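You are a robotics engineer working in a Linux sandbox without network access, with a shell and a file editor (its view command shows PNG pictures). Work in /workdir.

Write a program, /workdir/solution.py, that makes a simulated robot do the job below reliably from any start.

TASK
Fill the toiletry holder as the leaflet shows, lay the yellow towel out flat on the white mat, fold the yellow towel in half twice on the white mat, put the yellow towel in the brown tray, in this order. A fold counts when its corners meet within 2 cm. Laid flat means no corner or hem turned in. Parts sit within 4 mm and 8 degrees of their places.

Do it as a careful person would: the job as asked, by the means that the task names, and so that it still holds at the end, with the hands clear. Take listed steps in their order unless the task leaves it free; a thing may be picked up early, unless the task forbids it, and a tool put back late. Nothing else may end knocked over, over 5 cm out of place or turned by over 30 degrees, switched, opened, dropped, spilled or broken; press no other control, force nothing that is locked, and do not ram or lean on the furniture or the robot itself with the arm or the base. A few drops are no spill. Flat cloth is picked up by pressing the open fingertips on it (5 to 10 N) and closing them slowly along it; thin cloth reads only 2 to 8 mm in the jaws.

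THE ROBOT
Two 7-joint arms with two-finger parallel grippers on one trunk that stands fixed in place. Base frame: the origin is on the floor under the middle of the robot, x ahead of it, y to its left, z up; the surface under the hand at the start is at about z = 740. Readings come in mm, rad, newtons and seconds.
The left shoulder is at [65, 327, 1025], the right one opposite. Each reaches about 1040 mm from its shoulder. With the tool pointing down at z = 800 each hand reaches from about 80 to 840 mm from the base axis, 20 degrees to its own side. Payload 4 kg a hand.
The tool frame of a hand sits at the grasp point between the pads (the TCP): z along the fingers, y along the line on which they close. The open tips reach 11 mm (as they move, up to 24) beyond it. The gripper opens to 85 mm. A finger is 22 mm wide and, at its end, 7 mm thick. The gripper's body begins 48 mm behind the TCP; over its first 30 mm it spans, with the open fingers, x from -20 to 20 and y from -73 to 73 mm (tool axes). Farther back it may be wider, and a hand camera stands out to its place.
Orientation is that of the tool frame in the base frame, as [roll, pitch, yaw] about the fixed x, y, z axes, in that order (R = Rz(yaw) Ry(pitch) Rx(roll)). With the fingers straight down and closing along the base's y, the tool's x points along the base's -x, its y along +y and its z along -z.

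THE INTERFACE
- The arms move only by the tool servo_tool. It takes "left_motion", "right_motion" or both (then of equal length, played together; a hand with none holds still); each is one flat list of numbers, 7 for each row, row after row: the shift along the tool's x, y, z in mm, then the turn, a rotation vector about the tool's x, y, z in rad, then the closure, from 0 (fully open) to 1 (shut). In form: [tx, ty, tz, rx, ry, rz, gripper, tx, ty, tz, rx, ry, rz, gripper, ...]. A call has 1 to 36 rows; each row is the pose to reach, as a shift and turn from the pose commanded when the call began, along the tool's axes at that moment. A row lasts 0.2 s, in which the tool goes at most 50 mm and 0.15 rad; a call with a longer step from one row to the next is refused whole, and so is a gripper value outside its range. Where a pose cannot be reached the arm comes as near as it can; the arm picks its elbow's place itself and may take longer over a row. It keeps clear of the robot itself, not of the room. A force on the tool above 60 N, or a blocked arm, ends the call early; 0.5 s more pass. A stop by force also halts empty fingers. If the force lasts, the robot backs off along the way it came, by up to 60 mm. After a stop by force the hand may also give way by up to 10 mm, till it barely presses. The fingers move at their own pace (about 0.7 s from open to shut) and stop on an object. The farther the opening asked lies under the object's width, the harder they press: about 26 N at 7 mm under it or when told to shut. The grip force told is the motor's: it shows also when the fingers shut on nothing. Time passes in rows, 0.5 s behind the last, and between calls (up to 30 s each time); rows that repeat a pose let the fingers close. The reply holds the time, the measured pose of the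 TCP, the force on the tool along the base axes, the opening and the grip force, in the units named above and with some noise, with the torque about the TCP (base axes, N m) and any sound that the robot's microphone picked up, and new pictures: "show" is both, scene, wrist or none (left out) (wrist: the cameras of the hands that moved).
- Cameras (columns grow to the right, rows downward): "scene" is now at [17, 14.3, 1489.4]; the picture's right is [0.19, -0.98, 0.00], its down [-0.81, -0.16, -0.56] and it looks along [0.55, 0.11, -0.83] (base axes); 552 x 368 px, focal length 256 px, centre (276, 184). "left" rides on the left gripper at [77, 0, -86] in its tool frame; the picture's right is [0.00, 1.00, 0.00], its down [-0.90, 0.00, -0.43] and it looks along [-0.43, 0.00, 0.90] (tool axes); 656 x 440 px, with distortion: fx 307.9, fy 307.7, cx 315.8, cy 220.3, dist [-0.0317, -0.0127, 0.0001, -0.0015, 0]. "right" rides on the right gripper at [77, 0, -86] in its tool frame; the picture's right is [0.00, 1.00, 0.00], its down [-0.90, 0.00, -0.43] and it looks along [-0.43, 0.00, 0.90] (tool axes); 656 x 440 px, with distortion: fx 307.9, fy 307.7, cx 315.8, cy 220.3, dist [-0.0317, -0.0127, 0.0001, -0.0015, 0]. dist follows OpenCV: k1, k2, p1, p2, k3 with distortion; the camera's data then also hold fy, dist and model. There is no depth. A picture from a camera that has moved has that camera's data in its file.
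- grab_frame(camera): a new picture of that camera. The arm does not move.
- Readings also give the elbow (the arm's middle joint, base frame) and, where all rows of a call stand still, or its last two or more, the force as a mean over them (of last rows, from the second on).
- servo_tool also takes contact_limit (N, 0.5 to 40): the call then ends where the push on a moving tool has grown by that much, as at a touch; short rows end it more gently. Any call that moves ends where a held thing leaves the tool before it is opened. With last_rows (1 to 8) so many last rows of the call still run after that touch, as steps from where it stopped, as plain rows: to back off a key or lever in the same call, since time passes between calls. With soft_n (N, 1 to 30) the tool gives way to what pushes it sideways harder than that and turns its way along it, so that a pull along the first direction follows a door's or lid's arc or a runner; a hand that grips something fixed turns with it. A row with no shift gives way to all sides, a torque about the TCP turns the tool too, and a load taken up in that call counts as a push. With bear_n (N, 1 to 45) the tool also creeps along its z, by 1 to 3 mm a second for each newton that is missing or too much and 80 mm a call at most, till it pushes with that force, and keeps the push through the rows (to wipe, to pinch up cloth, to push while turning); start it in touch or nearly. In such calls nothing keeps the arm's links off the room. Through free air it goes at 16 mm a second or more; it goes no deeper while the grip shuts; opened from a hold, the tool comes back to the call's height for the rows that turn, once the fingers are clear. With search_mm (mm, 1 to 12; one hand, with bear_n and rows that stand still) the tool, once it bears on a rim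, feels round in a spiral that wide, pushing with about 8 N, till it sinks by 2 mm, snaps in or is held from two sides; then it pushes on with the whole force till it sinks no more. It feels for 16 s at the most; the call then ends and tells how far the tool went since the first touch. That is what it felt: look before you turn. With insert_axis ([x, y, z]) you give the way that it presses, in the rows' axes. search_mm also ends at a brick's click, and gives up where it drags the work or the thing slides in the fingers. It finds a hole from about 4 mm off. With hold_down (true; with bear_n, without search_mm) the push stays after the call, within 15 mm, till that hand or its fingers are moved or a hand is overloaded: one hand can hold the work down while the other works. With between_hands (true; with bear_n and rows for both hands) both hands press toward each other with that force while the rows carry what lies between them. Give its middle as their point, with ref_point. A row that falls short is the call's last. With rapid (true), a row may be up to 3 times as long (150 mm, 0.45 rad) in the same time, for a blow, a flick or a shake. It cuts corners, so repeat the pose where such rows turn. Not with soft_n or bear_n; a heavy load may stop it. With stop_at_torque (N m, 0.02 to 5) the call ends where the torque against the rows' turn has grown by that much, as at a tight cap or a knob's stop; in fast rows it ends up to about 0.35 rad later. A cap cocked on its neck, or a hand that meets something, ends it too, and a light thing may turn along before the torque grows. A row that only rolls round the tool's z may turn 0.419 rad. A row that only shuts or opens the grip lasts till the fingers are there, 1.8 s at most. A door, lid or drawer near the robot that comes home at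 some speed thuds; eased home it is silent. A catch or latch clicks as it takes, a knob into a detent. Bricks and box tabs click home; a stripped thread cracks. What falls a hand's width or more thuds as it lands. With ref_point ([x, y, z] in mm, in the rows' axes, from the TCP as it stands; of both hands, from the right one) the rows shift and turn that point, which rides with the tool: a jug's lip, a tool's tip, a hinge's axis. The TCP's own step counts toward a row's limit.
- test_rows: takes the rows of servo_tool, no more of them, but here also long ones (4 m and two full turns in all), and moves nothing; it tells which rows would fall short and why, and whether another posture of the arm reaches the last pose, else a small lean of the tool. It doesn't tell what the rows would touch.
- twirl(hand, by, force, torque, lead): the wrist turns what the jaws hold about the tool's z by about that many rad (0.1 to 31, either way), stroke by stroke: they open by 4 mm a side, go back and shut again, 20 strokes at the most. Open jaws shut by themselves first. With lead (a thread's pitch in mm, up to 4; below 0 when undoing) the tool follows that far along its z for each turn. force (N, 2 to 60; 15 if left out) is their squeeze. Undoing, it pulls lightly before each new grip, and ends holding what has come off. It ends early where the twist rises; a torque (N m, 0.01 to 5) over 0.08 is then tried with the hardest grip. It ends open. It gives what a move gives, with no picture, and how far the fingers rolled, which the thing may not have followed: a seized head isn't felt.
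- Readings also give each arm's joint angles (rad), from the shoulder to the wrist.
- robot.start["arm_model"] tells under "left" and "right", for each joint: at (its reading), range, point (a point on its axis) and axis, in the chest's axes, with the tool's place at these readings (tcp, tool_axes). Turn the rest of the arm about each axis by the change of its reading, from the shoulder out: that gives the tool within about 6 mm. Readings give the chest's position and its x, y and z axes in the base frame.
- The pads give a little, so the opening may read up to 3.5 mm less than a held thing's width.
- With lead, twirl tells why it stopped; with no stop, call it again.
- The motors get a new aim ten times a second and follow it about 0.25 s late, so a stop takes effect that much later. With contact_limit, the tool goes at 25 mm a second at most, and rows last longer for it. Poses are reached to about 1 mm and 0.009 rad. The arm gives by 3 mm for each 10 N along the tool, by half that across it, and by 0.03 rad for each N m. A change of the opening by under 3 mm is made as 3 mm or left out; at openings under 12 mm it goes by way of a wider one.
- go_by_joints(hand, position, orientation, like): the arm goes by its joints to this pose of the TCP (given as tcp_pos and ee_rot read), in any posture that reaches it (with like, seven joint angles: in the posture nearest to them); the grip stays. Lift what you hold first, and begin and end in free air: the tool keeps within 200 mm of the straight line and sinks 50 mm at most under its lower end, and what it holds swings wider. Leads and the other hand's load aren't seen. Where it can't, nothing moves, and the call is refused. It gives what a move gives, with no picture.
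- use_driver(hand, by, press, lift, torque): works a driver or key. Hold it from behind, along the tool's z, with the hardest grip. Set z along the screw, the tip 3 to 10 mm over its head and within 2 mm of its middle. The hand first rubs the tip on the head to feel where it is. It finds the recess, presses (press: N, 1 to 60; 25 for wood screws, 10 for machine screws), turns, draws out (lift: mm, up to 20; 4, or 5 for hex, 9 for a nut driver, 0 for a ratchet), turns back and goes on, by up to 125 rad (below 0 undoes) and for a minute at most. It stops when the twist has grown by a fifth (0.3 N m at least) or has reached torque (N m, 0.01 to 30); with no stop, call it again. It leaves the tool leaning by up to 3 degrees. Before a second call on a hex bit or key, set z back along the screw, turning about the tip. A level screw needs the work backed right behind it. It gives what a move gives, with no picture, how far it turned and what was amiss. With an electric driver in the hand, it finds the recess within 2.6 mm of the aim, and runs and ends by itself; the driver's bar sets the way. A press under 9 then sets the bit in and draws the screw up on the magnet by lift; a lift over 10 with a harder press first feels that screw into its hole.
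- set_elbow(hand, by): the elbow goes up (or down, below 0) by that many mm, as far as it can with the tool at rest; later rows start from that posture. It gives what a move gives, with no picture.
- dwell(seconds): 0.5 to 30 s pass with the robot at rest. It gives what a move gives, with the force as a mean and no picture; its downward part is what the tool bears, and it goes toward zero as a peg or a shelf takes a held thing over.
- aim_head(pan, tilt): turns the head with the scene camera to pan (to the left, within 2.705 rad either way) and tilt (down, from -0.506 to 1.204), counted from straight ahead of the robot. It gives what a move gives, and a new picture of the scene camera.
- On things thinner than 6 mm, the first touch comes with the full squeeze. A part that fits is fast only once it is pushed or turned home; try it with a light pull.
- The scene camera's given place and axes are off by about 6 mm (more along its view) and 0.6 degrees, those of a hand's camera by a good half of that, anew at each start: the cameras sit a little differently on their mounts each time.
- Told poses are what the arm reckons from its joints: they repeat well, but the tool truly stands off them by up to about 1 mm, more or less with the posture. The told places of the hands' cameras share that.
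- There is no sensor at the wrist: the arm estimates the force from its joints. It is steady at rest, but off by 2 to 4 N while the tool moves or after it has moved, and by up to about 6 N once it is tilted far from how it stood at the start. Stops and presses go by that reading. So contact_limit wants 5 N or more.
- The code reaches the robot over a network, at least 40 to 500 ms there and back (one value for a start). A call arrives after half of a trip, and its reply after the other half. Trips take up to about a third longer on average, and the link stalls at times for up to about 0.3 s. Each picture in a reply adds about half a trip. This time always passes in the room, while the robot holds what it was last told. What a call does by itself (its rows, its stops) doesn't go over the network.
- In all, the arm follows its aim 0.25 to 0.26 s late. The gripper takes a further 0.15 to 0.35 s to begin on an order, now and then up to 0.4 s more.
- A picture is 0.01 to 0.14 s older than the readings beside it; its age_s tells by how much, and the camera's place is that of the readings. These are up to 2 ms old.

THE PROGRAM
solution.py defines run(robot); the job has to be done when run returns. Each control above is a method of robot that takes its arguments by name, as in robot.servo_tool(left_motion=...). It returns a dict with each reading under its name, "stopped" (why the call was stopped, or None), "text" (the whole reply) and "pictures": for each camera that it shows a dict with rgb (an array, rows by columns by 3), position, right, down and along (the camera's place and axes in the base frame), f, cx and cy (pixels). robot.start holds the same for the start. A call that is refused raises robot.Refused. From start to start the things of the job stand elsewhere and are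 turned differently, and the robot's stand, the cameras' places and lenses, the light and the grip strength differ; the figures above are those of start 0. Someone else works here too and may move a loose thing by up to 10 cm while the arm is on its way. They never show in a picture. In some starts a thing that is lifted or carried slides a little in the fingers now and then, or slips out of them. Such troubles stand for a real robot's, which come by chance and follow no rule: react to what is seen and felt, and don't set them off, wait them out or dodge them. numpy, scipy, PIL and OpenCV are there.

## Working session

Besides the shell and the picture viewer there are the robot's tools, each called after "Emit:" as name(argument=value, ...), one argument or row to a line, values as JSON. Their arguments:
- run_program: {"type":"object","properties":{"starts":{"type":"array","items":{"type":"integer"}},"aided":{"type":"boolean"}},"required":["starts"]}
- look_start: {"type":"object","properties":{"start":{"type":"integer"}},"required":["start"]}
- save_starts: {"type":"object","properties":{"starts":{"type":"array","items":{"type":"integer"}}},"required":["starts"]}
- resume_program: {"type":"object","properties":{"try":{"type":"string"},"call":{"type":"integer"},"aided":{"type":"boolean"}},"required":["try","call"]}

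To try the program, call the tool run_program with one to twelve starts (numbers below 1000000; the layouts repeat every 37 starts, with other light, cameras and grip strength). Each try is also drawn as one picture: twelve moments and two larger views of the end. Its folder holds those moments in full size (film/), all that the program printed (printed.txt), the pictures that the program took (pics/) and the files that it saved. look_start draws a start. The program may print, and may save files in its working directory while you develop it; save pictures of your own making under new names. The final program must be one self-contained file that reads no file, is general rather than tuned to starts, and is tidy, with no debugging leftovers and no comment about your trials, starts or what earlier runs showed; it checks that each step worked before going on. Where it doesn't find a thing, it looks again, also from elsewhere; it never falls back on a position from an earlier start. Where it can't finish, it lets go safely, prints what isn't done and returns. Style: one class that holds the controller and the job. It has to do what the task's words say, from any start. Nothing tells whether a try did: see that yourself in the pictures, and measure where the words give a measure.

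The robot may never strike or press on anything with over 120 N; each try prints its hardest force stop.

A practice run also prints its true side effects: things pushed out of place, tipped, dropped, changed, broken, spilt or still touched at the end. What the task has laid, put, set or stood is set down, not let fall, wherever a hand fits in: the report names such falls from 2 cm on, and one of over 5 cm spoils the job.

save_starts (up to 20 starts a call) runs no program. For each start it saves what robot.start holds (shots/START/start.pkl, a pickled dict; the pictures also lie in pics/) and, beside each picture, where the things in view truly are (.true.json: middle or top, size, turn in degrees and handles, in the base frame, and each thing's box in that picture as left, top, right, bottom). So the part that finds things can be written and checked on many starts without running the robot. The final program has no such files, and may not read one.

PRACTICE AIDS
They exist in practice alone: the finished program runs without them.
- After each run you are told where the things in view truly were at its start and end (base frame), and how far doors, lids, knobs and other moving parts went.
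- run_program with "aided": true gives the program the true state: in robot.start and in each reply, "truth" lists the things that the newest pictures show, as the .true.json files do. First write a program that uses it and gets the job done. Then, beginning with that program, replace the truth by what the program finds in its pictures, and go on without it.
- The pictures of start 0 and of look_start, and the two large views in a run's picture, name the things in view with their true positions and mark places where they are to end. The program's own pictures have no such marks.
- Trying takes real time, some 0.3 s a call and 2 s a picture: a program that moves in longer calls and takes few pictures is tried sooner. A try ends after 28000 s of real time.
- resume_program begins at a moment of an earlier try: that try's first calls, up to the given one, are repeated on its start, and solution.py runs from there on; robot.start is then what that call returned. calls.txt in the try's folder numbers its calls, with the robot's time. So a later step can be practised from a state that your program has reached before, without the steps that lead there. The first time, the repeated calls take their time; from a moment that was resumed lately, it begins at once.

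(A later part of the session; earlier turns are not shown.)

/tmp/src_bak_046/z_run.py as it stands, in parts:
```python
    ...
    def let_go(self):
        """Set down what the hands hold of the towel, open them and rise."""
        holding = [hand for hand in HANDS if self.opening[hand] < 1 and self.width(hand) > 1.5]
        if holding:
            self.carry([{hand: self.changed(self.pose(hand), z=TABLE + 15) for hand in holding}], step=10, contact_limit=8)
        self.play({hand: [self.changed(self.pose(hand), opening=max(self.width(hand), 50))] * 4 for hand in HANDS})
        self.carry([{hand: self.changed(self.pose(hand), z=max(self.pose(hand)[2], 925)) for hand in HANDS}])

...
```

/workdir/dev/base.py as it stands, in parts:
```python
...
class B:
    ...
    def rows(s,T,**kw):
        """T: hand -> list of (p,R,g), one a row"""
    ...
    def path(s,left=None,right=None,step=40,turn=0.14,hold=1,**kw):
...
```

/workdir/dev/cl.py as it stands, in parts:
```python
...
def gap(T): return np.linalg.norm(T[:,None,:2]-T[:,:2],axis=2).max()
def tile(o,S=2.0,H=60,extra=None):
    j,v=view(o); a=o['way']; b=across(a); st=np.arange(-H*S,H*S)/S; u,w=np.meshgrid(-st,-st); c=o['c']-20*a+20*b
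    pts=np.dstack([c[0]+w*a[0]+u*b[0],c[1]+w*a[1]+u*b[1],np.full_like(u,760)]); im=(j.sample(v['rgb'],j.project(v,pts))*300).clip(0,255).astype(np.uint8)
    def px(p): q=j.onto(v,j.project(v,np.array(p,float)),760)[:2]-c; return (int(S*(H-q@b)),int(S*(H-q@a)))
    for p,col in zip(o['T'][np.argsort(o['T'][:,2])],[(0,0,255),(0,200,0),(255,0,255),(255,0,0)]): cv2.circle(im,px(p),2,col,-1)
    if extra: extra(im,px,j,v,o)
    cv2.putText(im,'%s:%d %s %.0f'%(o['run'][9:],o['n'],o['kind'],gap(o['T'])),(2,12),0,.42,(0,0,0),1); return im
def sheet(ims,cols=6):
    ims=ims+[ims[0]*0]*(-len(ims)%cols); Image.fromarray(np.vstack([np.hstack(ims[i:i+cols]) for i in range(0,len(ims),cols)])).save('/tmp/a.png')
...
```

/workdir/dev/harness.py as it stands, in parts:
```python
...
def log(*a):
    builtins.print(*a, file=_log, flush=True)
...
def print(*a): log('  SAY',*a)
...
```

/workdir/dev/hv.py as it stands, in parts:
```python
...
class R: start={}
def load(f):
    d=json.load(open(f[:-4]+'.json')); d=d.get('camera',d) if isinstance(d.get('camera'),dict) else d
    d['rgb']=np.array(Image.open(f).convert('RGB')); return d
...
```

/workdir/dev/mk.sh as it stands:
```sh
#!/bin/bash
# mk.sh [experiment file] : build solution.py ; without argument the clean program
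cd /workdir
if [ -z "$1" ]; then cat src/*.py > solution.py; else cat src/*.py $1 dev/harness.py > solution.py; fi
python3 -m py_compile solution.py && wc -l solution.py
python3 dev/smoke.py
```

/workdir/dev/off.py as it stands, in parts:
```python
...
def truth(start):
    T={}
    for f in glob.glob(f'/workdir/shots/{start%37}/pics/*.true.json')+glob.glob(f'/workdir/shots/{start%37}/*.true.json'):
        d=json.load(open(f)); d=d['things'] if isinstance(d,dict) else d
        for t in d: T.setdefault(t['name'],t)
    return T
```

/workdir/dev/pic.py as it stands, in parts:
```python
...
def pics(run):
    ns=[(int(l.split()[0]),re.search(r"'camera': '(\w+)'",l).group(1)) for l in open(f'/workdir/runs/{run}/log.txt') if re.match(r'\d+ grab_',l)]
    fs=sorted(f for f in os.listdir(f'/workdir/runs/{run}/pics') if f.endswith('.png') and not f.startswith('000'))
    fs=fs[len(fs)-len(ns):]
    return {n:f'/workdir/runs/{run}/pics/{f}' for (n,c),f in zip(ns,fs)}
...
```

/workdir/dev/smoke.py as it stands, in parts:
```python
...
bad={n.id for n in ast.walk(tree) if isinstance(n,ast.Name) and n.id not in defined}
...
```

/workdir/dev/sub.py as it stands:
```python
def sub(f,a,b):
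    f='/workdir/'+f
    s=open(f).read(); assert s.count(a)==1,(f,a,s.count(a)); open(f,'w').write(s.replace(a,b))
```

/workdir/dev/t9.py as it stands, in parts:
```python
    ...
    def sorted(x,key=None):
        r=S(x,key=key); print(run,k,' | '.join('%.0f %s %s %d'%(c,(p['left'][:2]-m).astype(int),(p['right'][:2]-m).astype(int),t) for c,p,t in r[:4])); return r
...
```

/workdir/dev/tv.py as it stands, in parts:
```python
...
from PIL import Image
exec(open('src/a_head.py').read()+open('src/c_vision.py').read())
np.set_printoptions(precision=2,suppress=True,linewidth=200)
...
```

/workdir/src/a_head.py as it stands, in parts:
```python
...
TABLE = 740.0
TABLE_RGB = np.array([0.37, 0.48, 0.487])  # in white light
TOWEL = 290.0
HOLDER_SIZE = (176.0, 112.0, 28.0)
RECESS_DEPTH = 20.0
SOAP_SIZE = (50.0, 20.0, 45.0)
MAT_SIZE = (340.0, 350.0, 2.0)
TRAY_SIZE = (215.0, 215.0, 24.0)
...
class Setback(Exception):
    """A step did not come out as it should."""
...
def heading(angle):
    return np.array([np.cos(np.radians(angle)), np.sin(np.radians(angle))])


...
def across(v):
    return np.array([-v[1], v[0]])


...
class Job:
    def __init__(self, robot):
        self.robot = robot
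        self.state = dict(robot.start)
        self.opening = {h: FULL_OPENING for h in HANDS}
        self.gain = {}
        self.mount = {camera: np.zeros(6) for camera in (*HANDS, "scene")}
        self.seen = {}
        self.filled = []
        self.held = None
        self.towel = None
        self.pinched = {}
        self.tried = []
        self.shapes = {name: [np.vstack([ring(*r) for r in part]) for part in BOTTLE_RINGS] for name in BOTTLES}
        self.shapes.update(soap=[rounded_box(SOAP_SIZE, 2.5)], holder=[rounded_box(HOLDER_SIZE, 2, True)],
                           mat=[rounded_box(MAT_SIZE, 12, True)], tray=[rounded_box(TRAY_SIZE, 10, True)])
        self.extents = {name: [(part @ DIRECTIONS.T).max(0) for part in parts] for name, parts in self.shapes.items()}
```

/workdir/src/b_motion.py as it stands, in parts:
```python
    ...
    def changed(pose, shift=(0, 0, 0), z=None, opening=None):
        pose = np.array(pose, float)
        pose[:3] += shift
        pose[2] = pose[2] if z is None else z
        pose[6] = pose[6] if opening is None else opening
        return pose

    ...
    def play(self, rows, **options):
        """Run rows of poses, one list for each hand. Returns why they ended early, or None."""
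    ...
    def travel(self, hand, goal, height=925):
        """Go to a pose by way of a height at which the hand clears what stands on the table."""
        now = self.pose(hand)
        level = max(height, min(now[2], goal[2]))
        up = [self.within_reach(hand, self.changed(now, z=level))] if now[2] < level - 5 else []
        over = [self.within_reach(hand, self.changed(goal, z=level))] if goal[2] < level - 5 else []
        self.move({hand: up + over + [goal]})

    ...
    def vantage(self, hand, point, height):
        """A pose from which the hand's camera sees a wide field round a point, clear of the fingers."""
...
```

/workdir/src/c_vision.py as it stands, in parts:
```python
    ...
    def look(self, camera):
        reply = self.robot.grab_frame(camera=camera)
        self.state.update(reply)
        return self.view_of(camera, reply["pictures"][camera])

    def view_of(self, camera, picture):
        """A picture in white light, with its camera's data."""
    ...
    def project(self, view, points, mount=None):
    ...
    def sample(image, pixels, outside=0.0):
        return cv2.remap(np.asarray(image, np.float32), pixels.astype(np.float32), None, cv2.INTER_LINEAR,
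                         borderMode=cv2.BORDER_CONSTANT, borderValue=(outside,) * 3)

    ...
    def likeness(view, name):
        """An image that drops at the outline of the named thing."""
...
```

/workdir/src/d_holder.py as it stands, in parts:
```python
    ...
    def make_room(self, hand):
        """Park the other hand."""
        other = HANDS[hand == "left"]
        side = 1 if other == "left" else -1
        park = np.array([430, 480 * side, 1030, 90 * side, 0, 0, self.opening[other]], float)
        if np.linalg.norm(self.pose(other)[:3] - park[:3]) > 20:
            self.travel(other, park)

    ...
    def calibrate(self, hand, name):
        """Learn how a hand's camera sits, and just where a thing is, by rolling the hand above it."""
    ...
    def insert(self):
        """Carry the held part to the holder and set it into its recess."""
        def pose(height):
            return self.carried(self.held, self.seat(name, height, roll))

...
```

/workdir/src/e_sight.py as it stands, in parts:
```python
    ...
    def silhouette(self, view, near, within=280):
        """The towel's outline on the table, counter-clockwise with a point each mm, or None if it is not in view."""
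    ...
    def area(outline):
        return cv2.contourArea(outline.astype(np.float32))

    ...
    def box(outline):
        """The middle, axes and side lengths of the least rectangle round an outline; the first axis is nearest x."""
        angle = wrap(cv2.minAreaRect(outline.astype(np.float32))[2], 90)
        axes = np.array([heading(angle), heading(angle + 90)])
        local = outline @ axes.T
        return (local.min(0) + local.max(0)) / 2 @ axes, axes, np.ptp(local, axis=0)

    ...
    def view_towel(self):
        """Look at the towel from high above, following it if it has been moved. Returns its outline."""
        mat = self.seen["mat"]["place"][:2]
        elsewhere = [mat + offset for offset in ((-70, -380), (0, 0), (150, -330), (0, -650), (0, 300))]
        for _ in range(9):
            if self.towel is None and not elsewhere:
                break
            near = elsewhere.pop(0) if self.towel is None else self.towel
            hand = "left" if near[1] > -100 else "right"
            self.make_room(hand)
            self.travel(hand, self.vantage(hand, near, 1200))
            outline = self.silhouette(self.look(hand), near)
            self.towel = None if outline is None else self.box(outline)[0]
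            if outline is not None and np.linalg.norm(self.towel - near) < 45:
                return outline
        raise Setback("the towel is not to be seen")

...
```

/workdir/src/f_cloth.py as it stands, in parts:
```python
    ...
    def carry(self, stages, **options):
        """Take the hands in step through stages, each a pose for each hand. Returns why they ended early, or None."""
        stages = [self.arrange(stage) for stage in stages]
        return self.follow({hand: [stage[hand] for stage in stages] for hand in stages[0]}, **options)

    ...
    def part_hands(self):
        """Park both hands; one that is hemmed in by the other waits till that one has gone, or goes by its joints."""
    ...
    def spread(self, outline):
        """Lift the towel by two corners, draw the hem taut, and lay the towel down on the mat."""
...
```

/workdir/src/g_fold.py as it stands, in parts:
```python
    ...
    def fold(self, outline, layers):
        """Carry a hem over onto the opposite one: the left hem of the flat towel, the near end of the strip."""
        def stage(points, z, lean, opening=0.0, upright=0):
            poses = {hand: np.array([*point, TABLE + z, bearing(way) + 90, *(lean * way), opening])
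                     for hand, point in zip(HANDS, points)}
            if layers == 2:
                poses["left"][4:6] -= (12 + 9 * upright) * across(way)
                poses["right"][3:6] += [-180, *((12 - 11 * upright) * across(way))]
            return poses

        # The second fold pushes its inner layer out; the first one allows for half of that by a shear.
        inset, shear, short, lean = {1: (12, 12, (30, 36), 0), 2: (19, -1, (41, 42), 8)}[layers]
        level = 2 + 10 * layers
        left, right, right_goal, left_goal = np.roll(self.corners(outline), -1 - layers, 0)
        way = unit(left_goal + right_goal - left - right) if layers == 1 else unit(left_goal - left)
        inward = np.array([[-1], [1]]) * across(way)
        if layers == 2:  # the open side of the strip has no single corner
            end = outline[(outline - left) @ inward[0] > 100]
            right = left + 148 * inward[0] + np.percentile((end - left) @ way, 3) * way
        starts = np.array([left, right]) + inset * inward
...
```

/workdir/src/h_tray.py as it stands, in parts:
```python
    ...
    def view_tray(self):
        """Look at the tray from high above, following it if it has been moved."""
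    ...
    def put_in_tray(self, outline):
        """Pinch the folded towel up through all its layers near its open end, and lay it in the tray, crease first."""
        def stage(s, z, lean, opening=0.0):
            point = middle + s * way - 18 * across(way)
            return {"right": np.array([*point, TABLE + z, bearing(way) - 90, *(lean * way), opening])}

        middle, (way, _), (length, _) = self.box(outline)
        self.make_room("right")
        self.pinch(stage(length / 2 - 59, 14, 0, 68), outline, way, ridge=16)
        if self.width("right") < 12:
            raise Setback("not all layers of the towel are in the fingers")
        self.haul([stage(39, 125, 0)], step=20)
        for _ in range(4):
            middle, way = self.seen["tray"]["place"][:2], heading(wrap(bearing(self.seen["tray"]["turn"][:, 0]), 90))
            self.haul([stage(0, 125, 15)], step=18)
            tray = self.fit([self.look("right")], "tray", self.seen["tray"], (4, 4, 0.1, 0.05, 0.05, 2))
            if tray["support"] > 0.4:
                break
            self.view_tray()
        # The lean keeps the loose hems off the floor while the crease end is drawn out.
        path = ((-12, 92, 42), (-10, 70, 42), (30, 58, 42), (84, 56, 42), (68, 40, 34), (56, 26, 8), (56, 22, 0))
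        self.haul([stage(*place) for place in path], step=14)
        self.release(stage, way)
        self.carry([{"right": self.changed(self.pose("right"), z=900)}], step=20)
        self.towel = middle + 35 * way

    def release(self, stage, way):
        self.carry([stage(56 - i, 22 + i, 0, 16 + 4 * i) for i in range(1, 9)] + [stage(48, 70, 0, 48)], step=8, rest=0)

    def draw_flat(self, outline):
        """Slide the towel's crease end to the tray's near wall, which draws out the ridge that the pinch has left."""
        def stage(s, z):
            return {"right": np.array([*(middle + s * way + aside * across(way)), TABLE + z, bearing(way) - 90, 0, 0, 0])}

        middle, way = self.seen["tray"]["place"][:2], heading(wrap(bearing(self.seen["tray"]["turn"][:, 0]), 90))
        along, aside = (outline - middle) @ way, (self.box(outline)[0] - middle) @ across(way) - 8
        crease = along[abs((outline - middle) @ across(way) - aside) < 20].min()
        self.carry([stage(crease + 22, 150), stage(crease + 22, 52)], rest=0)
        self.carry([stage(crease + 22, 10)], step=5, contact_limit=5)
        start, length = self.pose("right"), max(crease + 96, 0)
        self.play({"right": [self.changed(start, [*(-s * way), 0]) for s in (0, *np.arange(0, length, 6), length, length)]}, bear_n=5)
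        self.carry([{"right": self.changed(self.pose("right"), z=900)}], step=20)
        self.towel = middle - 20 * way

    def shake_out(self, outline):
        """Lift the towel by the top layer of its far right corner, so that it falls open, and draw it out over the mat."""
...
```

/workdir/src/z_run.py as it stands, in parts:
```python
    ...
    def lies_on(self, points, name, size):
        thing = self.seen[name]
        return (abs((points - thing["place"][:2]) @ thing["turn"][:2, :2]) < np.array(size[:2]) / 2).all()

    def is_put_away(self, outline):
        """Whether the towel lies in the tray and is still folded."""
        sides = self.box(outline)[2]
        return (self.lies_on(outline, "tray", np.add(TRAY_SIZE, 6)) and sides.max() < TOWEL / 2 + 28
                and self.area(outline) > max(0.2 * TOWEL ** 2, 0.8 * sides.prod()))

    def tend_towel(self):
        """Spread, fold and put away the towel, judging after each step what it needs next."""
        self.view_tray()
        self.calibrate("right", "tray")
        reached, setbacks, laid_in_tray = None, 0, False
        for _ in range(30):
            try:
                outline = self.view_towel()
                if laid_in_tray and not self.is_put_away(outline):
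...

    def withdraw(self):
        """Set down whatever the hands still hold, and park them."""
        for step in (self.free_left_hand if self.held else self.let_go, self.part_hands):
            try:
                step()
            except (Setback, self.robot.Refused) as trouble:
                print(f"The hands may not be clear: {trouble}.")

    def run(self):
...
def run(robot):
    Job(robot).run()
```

View /tmp/a.png

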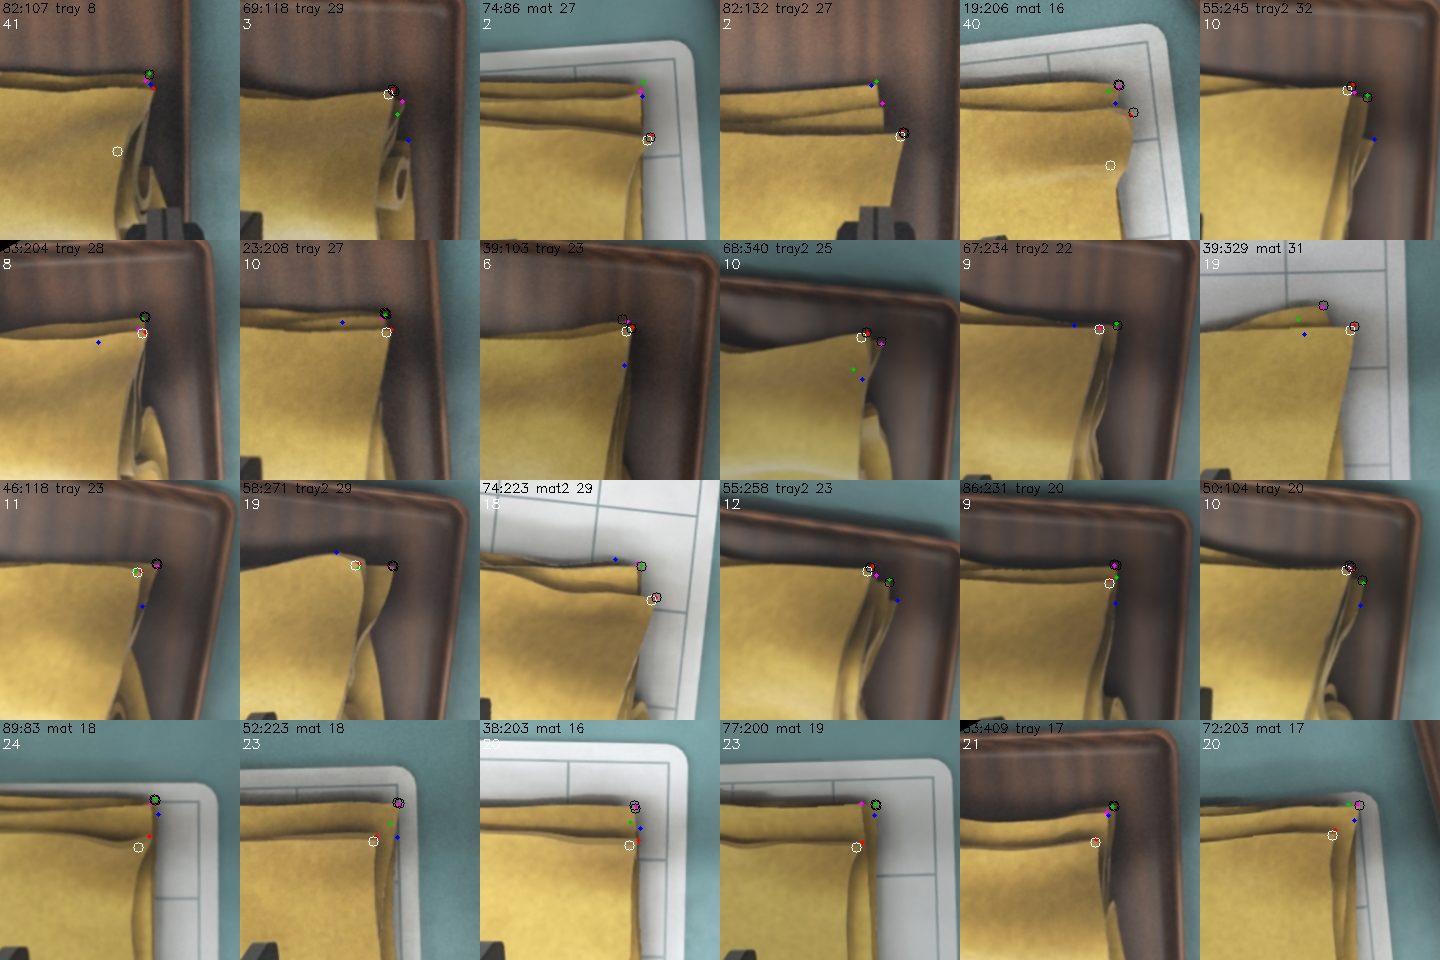

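```bash
cd /workdir; cat dev/f3.py; for r in 090 091 093; do python3 dev/f3.py $r; done 2>&1 | cut -c1-170; python3 - <<'E'
import sys; sys.path.insert(0,'/workdir/dev')
from cl import *
O=pickle.load(open('/tmp/cl.pkl','rb'))
B=[o for o in O if gap(o['T'])>60]
def t2(o):
    o=dict(o); o['c']=o['c']-45*o['way']+45*across(o['way']); return tile(o,S=1.2,H=100)
sheet([t2(o) for o in B],5); print([(o['run'],o['n']) for o in B])
E
```

```text
# f3.py runs : second fold: near corners relative to the right fingertips before the pinch (along, aside), grip, result
import re,sys,glob,numpy as np
R=[]
for f in sorted(sum([glob.glob(f'/workdir/runs/{r}*/log.txt') for r in sys.argv[1:]],[])):
    T=None; ev=[]; prev=None
    for l in open(f):
        if 'TOWEL' in l:
            T=np.array(eval(l[l.index('['):l.rindex(']')+1]))
            if ev: ev[-1]['T']=T
        m=re.match(r'(\d+) servo(.*?) l n(\d+) p(\[.*?\]) F(\[.*?\]) w([\d.]+).* r n(\d+) p(\[.*?\]) F(\[.*?\]) w([\d.]+) g([\d.]+)',l)
        if m: ev.append(dict(n=int(m[1]),p=np.array(eval(m[8])),F=eval(m[9]),w=float(m[10]),wl=float(m[6]),g=float(m[11]),T=T,bear='bear' in l))
        if 'OUT from' in l:
            st=l.split('folds')[1].split()[0]; ib=[i for i,e in enumerate(ev) if e['bear']]
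            if prev and prev[0]=='1' and ib and len(ev)>ib[-1]+7:
                T0=prev[1]; o=np.argsort(T0[:,0]); N=sorted(o[:2],key=lambda i:T0[i,2]); i=ib[-1]
                def rel(e): return ' '.join('%3d,%3d,%3d'%((q-e['p'])[0],(q-e['p'])[1],q[2]-e['p'][2]+24) for q in e['T'][N])
                G=np.linalg.norm(T[:,None,:2]-T[:,:2],axis=2).max()
                R.append((ev[i+2]['w'],'%s Nb=%d x%3d w%4.1f %4.1f %4.1f %4.1f z%2.0f F%2.0f| pre %s | shut %s | air %s| end %3d gap %3d'%(f.split('/')[-2][1:].replace('_start',':').ljust(5),N[0],ev[i]['p'][0],ev[i]['w'],ev[i+1]['w'],ev[i+2]['w'],ev[-7]['w'],ev[i]['p'][2]-764,ev[i]['F'][2],rel(ev[ib[0]-1]),rel(ev[i+1]),rel(ev[-7]),T[N[0],0]-T[N[1],0],G)))
            prev=(st,T); ev=[]
for r in sorted(R): print(r[1])
90:45 Nb=0 x761 w 8.1  7.0  7.0  7.0 z 9 F 6| pre -280,-10, -4 -278,-21, -4 | shut -280,  0, -3 -276, -1, -4 | air -280,  0, -3 -276, -1, -4| end   7 gap 283
90:37 Nb=0 x673 w 9.2  8.1  7.2  8.1 z 9 F 8| pre -258,-147, -4 -278,-130,  7 | shut -265,-136, -4 -282,-117,  7 | air -265,-136, -4 -282,-117,  7| end -69 gap 298
90:68 Nb=1 x553 w12.1  9.2  7.6  7.6 z 9 F 8| pre -164,-11, -2 -164, -8, 13 | shut -144, -8, -4 -143, -5, 10 | air  -7,-14,-147 -23, -6,-144| end  10 gap  39
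90:45 Nb=0 x500 w10.7 10.7  7.8  7.8 z 7 F 8| pre -21, -3, -3 -25, -4, -1 | shut  -8, -3, -4 -11, -4, -3 | air  -5, -1,-11 -11, -2,-10| end  -2 gap 289
90:46 Nb=1 x549 w10.5  8.4  8.0  8.0 z 8 F 9| pre -167,-12, -2 -164, -2,  7 | shut -138,-17, -2 -139, -5,  6 | air  -7,-14,-146 -20,  0,-142| end  12 gap  37
90:58 Nb=3 x534 w10.4  8.3  8.3  8.3 z 9 F 9| pre -151,-19, -2 -153,-15, 10 | shut -125,-22, -4 -126,-20,  9 | air -10, -7,-144 -28,-14,-128| end  34 gap  62
90:51 Nb=1 x639 w10.8  8.8  8.4  8.4 z10 F 8| pre -159,-19, -1 -164,-15, 11 | shut -133,-24, -5 -135,-23,  5 | air  12,-12,-140  -4,-14,-135| end  11 gap  41
90:69 Nb=1 x555 w11.2  9.2  8.4  8.4 z 9 F 9| pre -167,-14, -2 -165, -9, 13 | shut -143,-17, -4 -142,-11, 10 | air  -1,-13,-146 -19, -4,-143| end  12 gap  55
90:37 Nb=0 x555 w12.0  9.2  8.5  8.5 z 9 F 8| pre -162,-21, -3 -165,-12, 12 | shut -140,-24, -4 -140,-14, 14 | air -18, 12,-162 -25,  9,-140| end  29 gap  74
90:52 Nb=2 x537 w13.7  8.8  8.5  8.5 z 9 F10| pre -150,-25, -2 -151,-24,  8 | shut -126,-26, -3 -126,-25,  6 | air -17,-17,-129 -34, -5,-125| end  15 gap  20
90:39 Nb=2 x536 w10.8  9.2  8.8  8.8 z 9 F 9| pre -154,-14, -1 -151,-13,  9 | shut -129,-17, -1 -127,-17,  7 | air -23, -4,-132 -39, -4,-122| end   8 gap  31
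90:39 Nb=2 x547 w10.3  9.2  8.8  8.8 z 9 F 8| pre -156,-23, -2 -154,-15, 13 | shut -128,-28, -3 -125,-19, 14 | air -29,-12,-134 -38, -5,-124| end  13 gap  57
90:52 Nb=0 x551 w11.6  9.2  8.8  8.8 z 9 F 8| pre -163,-19, -1 -164,-15,  9 | shut -142,-18, -3 -142,-13,  9 | air  -5,-11,-152 -20,-10,-140| end  23 gap  55
90:52 Nb=1 x543 w12.0  9.6  8.8  8.8 z 8 F 7| pre -165,-18, -2 -165,  0, 10 | shut -139,-20, -2 -141, -2,  9 | air   1,-16,-146 -11,  2,-144| end  14 gap  43
90:69 Nb=1 x538 w10.8  8.8  8.8  8.8 z10 F 7| pre -151,-29, -1 -152,-24, 12 | shut -123,-32, -2 -124,-27, 10 | air  -7,-16,-135 -18,-11,-127| end  31 gap  31
90:50 Nb=1 x602 w12.0 10.1  9.1  9.1 z10 F 9| pre -166,-14, -2 -164,-14, 12 | shut -142,-15, -5 -136,-20,  5 | air   7, 12,-161 -15, -1,-141| end  39 gap  58
90:51 Nb=0 x644 w11.9  9.4  9.1  9.1 z11 F 8| pre -163,-25, -2 -162,-20, 10 | shut -133,-29, -6 -131,-22,  7 | air  13,-22,-142  -2,-13,-132| end  30 gap  42
90:58 Nb=0 x553 w10.9  9.5  9.2  9.2 z 9 F 7| pre -167,-22,  0 -164,-15, 14 | shut -143,-24, -2 -141,-14, 15 | air -13,-17,-150 -29,  1,-141| end  14 gap  52
90:68 Nb=3 x556 w12.1 10.1  9.2  9.2 z11 F 9| pre -160,-12, -1 -162,-11, 14 | shut -134,-18, -4 -134,-23,  6 | air -13, -3,-151 -24,-12,-137| end  10 gap  19
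90:72 Nb=0 x559 w11.5 11.5  9.3  9.3 z 9 F 9| pre -165,-26, -2 -161,-20, 12 | shut -141,-28, -3 -135,-20, 15 | air  -2,  3,-151 -14,  8,-135| end  35 gap  48
90:72 Nb=2 x553 w10.9 10.9  9.3  9.3 z 8 F 9| pre -156,-15, -3 -153,-14, 11 | shut -131,-19, -3 -127,-17, 13 | air -14, -9,-135 -27, -2,-125| end  41 gap  41
90:45 Nb=2 x641 w11.5 10.0  9.6  9.6 z 9 F 8| pre -155,-21, -2 -154,-19, 11 | shut -128,-24, -4 -124,-20, 15 | air  -4, -8,-136 -12, -6,-125| end  14 gap  56
90:54 Nb=1 x556 w12.5 10.9  9.6  9.6 z 9 F 9| pre -164,-10, -2 -164, -6, 12 | shut -142,-10, -4 -138,-12,  7 | air  10, 11,-159 -14, -1,-140| end  28 gap  57
90:72 Nb=3 x546 w11.5  9.9  9.6  9.6 z10 F 8| pre -157, -5,  0 -160, -9, 16 | shut -130, -8,  0 -132,-14, 14 | air -10, -5,-132 -23, -1,-133| end  14 gap  29
90:39 Nb=0 x550 w12.1  9.9  9.7  9.7 z12 F 9| pre -163,-29, -3 -161,-21, 12 | shut -131,-33, -7 -130,-22, 11 | air   3,-25,-139 -15,-14,-132| end  33 gap  40
90:50 Nb=1 x599 w12.0 10.4  9.7  9.7 z10 F 9| pre -164,-11, -2 -162, -8, 14 | shut -140,-12, -5 -138,-11, 10 | air   6, -8,-150 -13,  0,-144| end  67 gap  68
90:37 Nb=1 x557 w12.7 11.6 10.4 10.4 z 9 F 8| pre -163,-14, -3 -165,-12, 11 | shut -142,-12, -4 -144,-10, 10 | air   5,  1,-149 -17,  7,-145| end  17 gap  33
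90:50 Nb=3 x597 w12.3 10.8 10.4 10.4 z10 F 8| pre -162,-14,  0 -162,-13, 14 | shut -144, -9, -2 -138,-15,  6 | air -19,  2,-153 -27, -5,-138| end  43 gap  62
90:54 Nb=1 x538 w12.5 10.9 10.4 10.4 z11 F 8| pre -155,-12, -3 -151,-11, 10 | shut -128,-14, -6 -121,-15,  6 | air  -5,-12,-136 -24,-12,-123| end  20 gap  28
90:45 Nb=0 x641 w13.3 13.3 10.7 10.7 z 9 F10| pre -163,-10, -2 -163, -6, 12 | shut -140,-16, -4 -139,-12, 11 | air  12, -8,-144  -5,  1,-134| end  36 gap  40
91:51 Nb=1 x499 w 6.3  5.2  3.8  3.8 z 7 F10| pre -14, -8, -2  -3,-12,  3 | shut   0, -9,  8   2,-15, 12 | air  -1, -5,  6   0,-12,  9| end -14 gap  16
91:52 Nb=1 x402 w 5.6  5.2  4.8  4.8 z 7 F11| pre -13, -1, -2  -5,-14,  7 | shut   1,  4,  0   0,-17, 18 | air  -1,  7,  0   0,-17, 16| end -16 gap  24
91:50 Nb=0 x464 w 6.5  6.5  5.1  5.1 z 7 F 9| pre -13,-10, -3   1,-14,  5 | shut   3,-10,  0   2,-13, 13 | air  -2, -5, -2   0,-10, 11| end  -7 gap  13
91:46 Nb=1 x414 w 8.0  8.0  6.3  6.3 z 6 F10| pre -15, -7, -2  -5,-10,  4 | shut   0, -6, -2   2,-12, 18 | air  -2, -2, -3   0, -9, 18| end  -9 gap  15
91:37 Nb=1 x417 w 8.1  8.1  6.4  6.4 z 6 F10| pre -13, -7, -3   0,-11,  2 | shut   0, -5,  8   3,-13, 12 | air  -1, -2,  9   0,-11, 10| end  -9 gap  16
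91:39 Nb=0 x414 w 7.7  6.8  6.4  6.4 z 6 F11| pre -15,-15, -2   0,-14,  6 | shut   1,-14, -1   0,-12, 15 | air  -1, -9, -3   0,-10, 13| end  -9 gap  11
91:69 Nb=1 x416 w 7.3  7.3  6.4  6.4 z 5 F10| pre -14, -9, -2   0,-13,  3 | shut   0,-10,  0   2,-17, 13 | air  -2, -5, -1   0,-14, 10| end -14 gap  14
91:72 Nb=0 x418 w 7.7  7.7  6.4  6.4 z 6 F10| pre -16, -7, -3   2,-12,  7 | shut   0, -7, -1   3,-14, 14 | air  -2, -2, -3   2,-12, 12| end  -3 gap  17
91:58 Nb=0 x420 w 8.3  7.7  6.5  6.5 z 6 F10| pre -15,-16, -2   0,-13,  5 | shut   0,-16,  0   3,-11, 16 | air  -3,-12, -3   1,-10, 14| end  -3 gap  10
91:68 Nb=1 x425 w 7.6  7.6  6.5  6.5 z 7 F10| pre -11, -9, -1  -3,-11,  2 | shut   0, -7, 10   3,-14, 13 | air  -1, -4, 10   1,-11, 11| end -14 gap  18
91:54 Nb=0 x421 w 7.7  7.2  7.2  7.2 z 6 F10| pre -13,-13, -2   4,-14,  5 | shut   1,-13,  0   4,-13, 15 | air  -2, -9, -1   2,-11, 12| end  -6 gap  16
91:45 Nb=0 x504 w 8.1  8.1  7.8  6.3 z 6 F12| pre -13, -9, -1   2,-12,  8 | shut   0, -9,  0   3,-12, 16 | air  -2, -4, -2   2,-11, 11| end  -4 gap  16
93:105 Nb=1 x421 w 7.2  6.1  4.3  4.3 z 6 F10| pre -14,-10, -2  -1,-12,  4 | shut   0,-11,  1   2,-16, 12 | air  -1, -7,  0   0,-13,  9| end  -9 gap  16
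93:87 Nb=0 x462 w 7.6  7.6  4.3  4.3 z 6 F11| pre -14,-16, -1  -2,-15,  6 | shut   2,-16,  1   1,-10, 18 | air  -2, -9, -5   0, -8, 17| end -20 gap  25
93:76 Nb=0 x419 w 6.8  6.4  4.4  4.4 z 6 F11| pre -15,-14, -3   0,-13,  5 | shut   5,-14,  3   5,-13, 15 | air   0,-10,  0   1,-11, 11| end -10 gap  19
93:74 Nb=0 x414 w 7.2  7.2  4.5  4.5 z 7 F10| pre -14,-18, -1  -3,-16,  7 | shut   1,-17,  0   1,-11, 19 | air  -1,-12, -3   0,-10, 18| end -22 gap  27
93:83 Nb=0 x422 w 8.1  8.1  4.8  4.8 z 6 F11| pre -15,-13, -3  -3,-15,  6 | shut   0,-12,  0   1,-10, 19 | air  -1, -7, -3   0, -9, 18| end -19 gap  23
93:88 Nb=3 x494 w 6.3  6.3  5.9  5.9 z 7 F10| pre -10,-12, -2  -3,-12,  5 | shut   0, -6,  8   1,-15, 14 | air  -1, -4,  8   0,-12, 12| end -13 gap  13
93:109 Nb=0 x417 w 7.7  6.8  6.4  6.4 z 6 F10| pre -15,-13, -2   2,-14,  7 | shut   1,-13,  0   4,-14, 14 | air  -1,-10, -1   2,-14, 11| end  -5 gap   9
93:89 Nb=0 x419 w 8.1  7.6  6.4  6.4 z 7 F10| pre -13,-17, -2  -2,-14,  5 | shut   0,-12, 12   3,-12, 16 | air  -1, -9, 10   1,-10, 14| end -16 gap  18
93:95 Nb=0 x420 w 9.7  7.9  6.4  6.4 z 6 F10| pre -16,-17, -3   0,-15,  5 | shut   0,-16,  0   0,-11, 17 | air  -2,-11, -1   0, -9, 16| end  -9 gap  10
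93:91 Nb=0 x415 w 7.6  7.6  7.2  7.2 z 6 F10| pre -15,-16, -2   2,-16,  4 | shut   0,-17,  0   4,-15, 15 | air  -2,-13, -2   2,-14, 12| end  -4 gap   9
93:82 Nb=0 x509 w 8.9  8.9  7.3  7.3 z 6 F11| pre -13,-16,  0   0,-15,  6 | shut   2,-13, 12   4,-13, 15 | air   0,-11, 10   2,-11, 13| end  -6 gap  13
[('076_start36', 421), ('080_start74', 206), ('082_start76', 206), ('082_start76', 224), ('082_start84', 212), ('082_start84', 230), ('090_start58', 101), ('093_start89', 132), ('093_start91', 133)]
```

View /tmp/a.png

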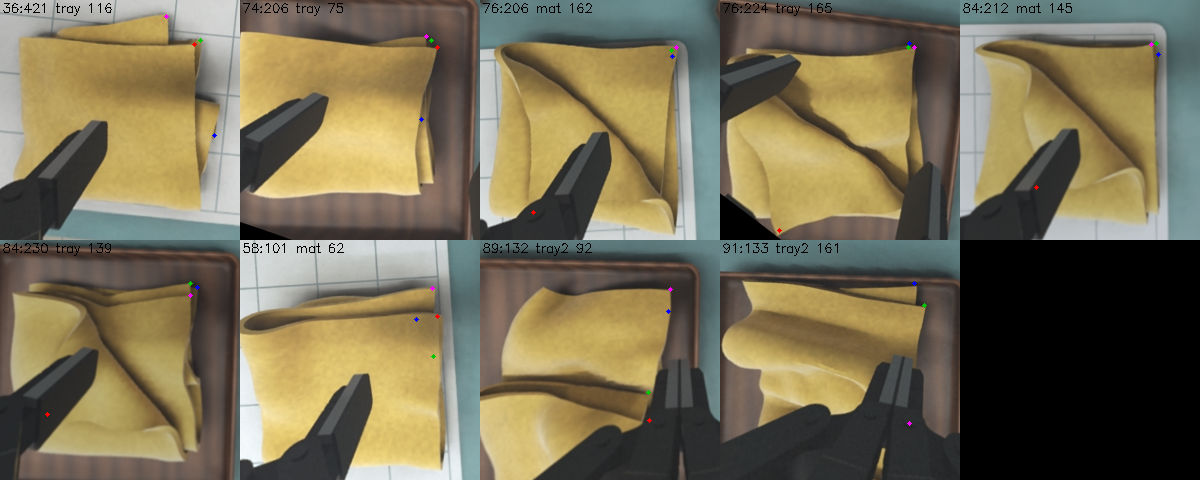

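```bash
cd /workdir; cat > /tmp/ed.py <<'E'
import sys; sys.path.insert(0,'dev')
from sub import sub
sub('src/g_fold.py','{1: (12, 12, (30, 36), 0), 2: (19, -1, (41, 42), 8)}','{1: (12, 13, (30, 36), 0), 2: (19, -1, (39, 39), 8)}')
sub('src/h_tray.py','''        self.release(stage, way)
''','''        self.carry([stage(56 - i, 22 + i, 0, 16 + 4 * i) for i in range(1, 9)] + [stage(48, 70, 0, 48)], step=8, rest=0)
''')
sub('src/h_tray.py','''    def release(self, stage, way):
        self.carry([stage(56 - i, 22 + i, 0, 16 + 4 * i) for i in range(1, 9)] + [stage(48, 70, 0, 48)], step=8, rest=0)

''','')
sub('src/h_tray.py','''    def draw_flat(self, outline):
        """Slide the towel's crease end to the tray's near wall, which draws out the ridge that the pinch has left."""''','''    def draw_flat(self, outline, full_length):
        """Slide the towel's crease end back along the tray, which draws out the ridge that the pinch has left."""''')
sub('src/h_tray.py','''        self.carry([stage(crease + 22, 150), stage(crease + 22, 52)], rest=0)''','''        length = min(full_length - self.box(outline)[2][0] - 4, crease + 92, 32)
        if length < 5 or not self.lies_on(outline, "tray", np.add(TRAY_SIZE, 6)):
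            return
        self.carry([stage(crease + 22, 150), stage(crease + 22, 52)], rest=0)''')
sub('src/h_tray.py','''        start, length = self.pose("right"), max(crease + 96, 0)
        self.play({"right": [self.changed(start, [*(-s * way), 0]) for s in (0, *np.arange(0, length, 6), length, length)]}, bear_n=5)''','''        shifts = (0, *np.arange(0, length, 6), length, length)
        self.play({"right": [self.changed(self.pose("right"), [*(-s * way), 0]) for s in shifts]}, bear_n=5)''')
sub('src/h_tray.py','''        self.towel = middle - 20 * way
''','''        self.towel = self.towel - length / 2 * way
''')
sub('src/e_sight.py','''            outline = self.silhouette(self.look(hand), near)
''','''            self.overview = self.look(hand)
            outline = self.silhouette(self.overview, near)
''')
sub('src/a_head.py','''        self.towel = None
''','''        self.towel = None
        self.overview = None
''')
open('src/e_sight.py','a').write('''
    def smoothness(self, outline):
        """How bright the darkest line on the towel's top is beside the rest; a layer that is turned back casts one."""
        middle, axes, sides = self.box(outline)
        grid = np.moveaxis(np.mgrid[-1:1:50j, -1:1:50j], 0, -1) * (sides / 2 - 34)
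        points = np.dstack([middle + grid @ axes, np.full(grid.shape[:2], TABLE + 22)])
        yellow = self.sample(self.likeness(self.overview, "towel"), self.project(self.overview, points))
        return np.percentile(yellow, 3) / np.median(yellow)

    def corner_gap(self, outline):
        """How far apart the corners of the folded towel lie, as far as a close look from above shows them."""
        def hem(image):
            """For each place, how well a hem runs up to it along the image's rows."""
            image = gaussian_filter1d(image, 2, axis=1)
            drop = np.roll(image, 2, 0) - np.roll(image, -2, 0)
            edge = np.clip((drop - np.roll(drop, 5, 0).clip(0) - 0.02) / 0.11, 0, 1) * (np.roll(image, 3, 0) > 0.4)
            total = np.zeros_like(edge)
            for _ in range(30):
                total = edge + maximum_filter1d(np.roll(total, 2, 1), 3, axis=0)
            return total / 30

        corner, axes = self.corners(outline)[1], self.box(outline)[1] * [[1], [-1]]
        self.make_room("right")
        self.travel("right", self.vantage("right", corner, 930), 830)
        view = self.look("right")
        grid = np.moveaxis(np.mgrid[-80:30:0.5, -80:30:0.5], 0, -1)
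        pixels = self.project(view, np.dstack([corner + grid @ axes, np.full(grid.shape[:2], TABLE + 24)]))
        red, green, blue = np.moveaxis(self.sample(view["rgb"], pixels), -1, 0)
        chroma, not_brown = self.sample(self.likeness(view, "towel"), pixels), green - blue - 0.6 * (red - green).clip(0)
        yellow = np.minimum(chroma / np.median(chroma[60:100, 60:100]), not_brown / np.median(not_brown[60:100, 60:100]) / 0.6)
        # The top corner is the innermost place where two hems meet; the outline gives those of the lower layers.
        ahead, aside = hem(yellow), hem(yellow.T).T
        score = (ahead + aside) / 2 + np.minimum(ahead, aside) - 0.018 * grid.sum(-1) - 9 * (grid.min(-1) < -45)
        top = grid.reshape(-1, 2)[score.argmax()] + 2
        cloth = cv2.morphologyEx(np.uint8(yellow > 0.36), cv2.MORPH_OPEN, np.ones((4, 4))) > 0
        points = np.vstack([top, grid[cloth & ((grid - top).min(-1) > -45)]])
        corners = np.array([top, *(points[(points @ heading(angle)).argmax()] for angle in (15, 45, 75))])
        return np.linalg.norm(corners[:, None] - corners, axis=2).max()
''')
E
python3 /tmp/ed.py; dev/mk.sh; cat > dev/g4.py <<'E'
import sys; sys.path.insert(0,'/workdir/dev')
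from cl import *
O=pickle.load(open('/tmp/cl.pkl','rb')); R=[]
for o in O:
    j,v=view(o); P=pics(o['run']); n=max(k for k in P if k<o['n'] and 'scene' not in P[k]); cam='left' if 'left' in P[n] else 'right'
    if cam=='left': j.view_of(cam,load(P[min(k for k in P if 'left' in P[k])]))
    j.overview=j.view_of(cam,load(P[n])); out=j.silhouette(j.overview,o['c']-70*o['way']+70*across(o['way']))
    j.make_room=j.travel=lambda *a:None; j.look=lambda c:v
    R.append((o['kind'][:3],gap(o['T']),j.corner_gap(out),j.smoothness(out),o['run'][:3]))
for kind in ('mat','tra'):
    X=np.array([r[1:4] for r in R if r[0]==kind]); good=X[:,0]<=20; bad=(X[:,0]>20)&(X[:,0]<40)
    print(kind,good.sum(),bad.sum(),[(t,int((X[good,1]>t).sum()),int((X[bad,1]<=t).sum())) for t in (16,17,18,19,20,21)])
    print(' '.join('%.0f/%.0f/%.0f'%(r[1],r[2],100*r[3]) for r in sorted(R) if r[0]==kind))
E
time OMP_NUM_THREADS=1 python3 dev/g4.py
```

```text
1496 solution.py
smoke ok: servo_tool
mat 66 31 [(16, 17, 0), (17, 10, 0), (18, 8, 0), (19, 5, 4), (20, 2, 6), (21, 2, 9)]
9/9/97 9/6/97 9/10/96 10/11/98 10/4/96 10/5/95 10/7/96 10/9/96 10/10/96 10/3/96 10/7/97 11/11/98 11/10/98 11/10/95 11/5/98 11/10/98 11/9/95 12/13/91 12/8/98 12/13/95 13/13/96 13/10/96 13/14/98 14/8/97 14/15/98 14/5/95 14/6/97 14/10/95 14/16/91 14/14/98 15/5/98 15/16/98 15/15/98 15/9/96 15/13/97 16/38/97 16/7/97 16/16/98 16/6/97 16/9/99 16/10/98 16/18/98 16/8/98 16/16/94 16/9/94 17/16/97 17/16/97 17/17/96 17/18/96 17/16/98 17/10/94 17/13/97 17/13/96 18/16/92 18/18/94 18/16/97 18/20/93 18/22/97 18/18/98 19/15/99 19/17/98 19/20/97 19/20/98 19/12/97 20/14/98 20/14/84 20/28/95 20/19/97 20/20/96 21/19/98 21/29/96 21/18/98 21/21/96 22/23/97 22/19/70 22/22/91 22/22/97 23/22/94 23/21/96 24/22/98 24/27/97 24/24/97 25/22/95 25/24/94 25/25/97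 25/26/96 27/27/95 28/28/97 29/18/76 29/31/97 29/32/97 31/32/98 31/19/94 31/32/89 32/33/98 33/34/97 37/25/97 43/29/96 62/24/90 145/2/78 162/0/74
tra 39 53 [(16, 7, 12), (17, 3, 12), (18, 1, 14), (19, 1, 16), (20, 1, 18), (21, 1, 22)]
5/3/91 8/38/78 8/1/93 9/9/96 9/9/92 9/10/87 9/10/89 10/8/97 10/5/97 11/8/97 11/8/98 11/5/85 11/11/96 12/11/95 12/11/97 12/11/85 13/13/97 13/10/83 13/11/78 13/12/96 15/15/85 15/16/88 15/17/66 15/16/97 15/16/97 16/16/79 16/17/96 16/4/96 17/10/95 17/16/82 17/9/93 17/5/98 17/5/92 17/18/86 18/17/82 18/17/80 18/2/90 18/4/69 20/7/95 20/21/84 20/22/65 20/7/84 20/20/90 20/10/81 20/25/90 21/20/92 21/19/93 21/23/97 21/23/95 21/24/94 22/7/85 23/20/93 23/8/83 23/24/88 23/5/78 23/18/95 23/24/87 24/22/93 24/60/69 25/26/86 25/24/95 25/9/77 25/25/96 26/29/97 27/8/95 27/36/75 27/27/90 27/28/95 28/6/71 28/19/91 28/29/95 29/34/91 29/7/61 29/57/86 29/18/93 30/32/84 31/31/77 31/32/89 31/49/71 31/56/75 32/10/97 32/32/94 33/51/95 33/13/62 34/36/88 35/19/68 36/34/95 36/33/87 37/40/93 38/14/81 39/44/65 40/17/75 41/6/74 44/54/89 46/31/80 48/14/62 48/0/78 50/56/64 52/29/53 53/53/63 55/8/72 55/7/67 57/13/77 75/13/69 92/1/51 116/35/92 139/10/80 161/19/46 165/0/56
real	1m6.337s
user	0m59.077s
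sys	0m6.608s
```

```bash
cd /workdir; cat > /tmp/ed.py <<'E'
import sys; sys.path.insert(0,'dev')
from sub import sub
s=open('src/z_run.py').read()
a=s.index('    def tend_towel(self):'); b=s.index('    def withdraw(self):')
s=s[:a]+'''    def is_neat(self, outline, in_tray):
        """Whether the folded towel's corners meet and no layer is turned back; in the tray it may keep a soft ridge."""
        return self.smoothness(outline) > (0.64 if in_tray else 0.87) and self.corner_gap(outline) < CORNER_GAP

    def tend_towel(self):
        """Spread, fold and put away the towel, judging after each step what it needs next."""
        self.view_tray()
        self.calibrate("right", "tray")
        reached, setbacks, refolds, laid_in_tray = None, 0, 0, False
        for _ in range(45):
            try:
                outline = self.view_towel()
                if laid_in_tray and not self.is_put_away(outline):
                    self.view_tray()
                folds, put_away = self.folds(outline), laid_in_tray and self.is_put_away(outline)
                in_order = folds == 0 or (None not in (folds, reached) and folds <= reached + 1)
                in_place = folds == reached == 2 or self.lies_on(outline, "mat", np.add(MAT_SIZE, 30))
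                if not put_away:
                    reached = folds if in_order and in_place and setbacks < 3 else None
                neat = reached != 2 or self.is_neat(outline, put_away)
                if not neat and refolds < 5:
                    print("Folding again: the corners do not meet.")
                    reached, refolds = None, refolds + 1
                elif put_away:
                    break
                laid_in_tray = False
                if reached == 2:
                    self.put_in_tray(outline)
                    laid_in_tray = True
                    self.draw_flat(self.view_towel(), self.box(outline)[2][0])
                elif reached is not None:
                    self.fold(outline, reached + 1)
                elif (setbacks % 4 == 3 or self.area(outline) < 0.34 * TOWEL ** 2
                      or self.lies_on(outline.mean(0), "tray", TRAY_SIZE)):
                    self.shake_out(outline)
                else:
                    self.spread(outline)
                setbacks = 0
            except Setback as setback:
                print(f"Trying again: {setback}.")
                setbacks += 1
                self.let_go()
                self.part_hands()
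        else:
            raise Setback("the towel does not come right")
        if not neat:
            raise Setback("the towel lies in the tray, but its corners do not meet")

'''+s[b:]
s=s.replace('max(0.2 * TOWEL ** 2, 0.8','max(0.19 * TOWEL ** 2, 0.8')
open('src/z_run.py','w').write(s)
sub('src/a_head.py','TOWEL = 290.0\n','TOWEL = 290.0\nCORNER_GAP = 18.5  # the 2 cm that a fold is allowed, less a margin for the measurement\n')
E
python3 /tmp/ed.py; cat > dev/x_all.py <<'E'
TRACE=['find','fit','take','insert','best_grip','is_seated','track_holder','set_down','can_carry']
LIMIT=2500
def TT(j): return np.array(j.robot.truth.get('yellow towel',{}).get('own_corners',np.zeros((4,3))))
def main(j):
    cg=Job.corner_gap; vt=Job.view_towel
    def cg2(j,o):
        s=j.smoothness(o); g=cg(j,o); T=TT(j); T=T[np.argsort(-T[:,2])]; ax=j.box(o)[1]
        log('  GAP seen %.0f smooth %.2f true %.0f'%(g,s,np.linalg.norm(T[:,None,:2]-T[:,:2],axis=2).max()),((T[1:,:2]-T[0,:2])@ax.T).round().astype(int).tolist(),(T[:,2]-740).astype(int).tolist())
        log('  CLOSE',j.robot.n,j.corners(o)[1].round(1).tolist(),ax[0].round(3).tolist(),TT(j).tolist()); return g
    def vt2(j):
        if time.time()-j.robot.t0>LIMIT: raise KeyboardInterrupt
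        return vt(j)
    Job.corner_gap=cg2; Job.view_towel=vt2
    try: j.run()
    except KeyboardInterrupt: log('  SAY out of time')
E
dev/mk.sh dev/x_all.py
```

```text
1595 solution.py
smoke ok: servo_tool
```

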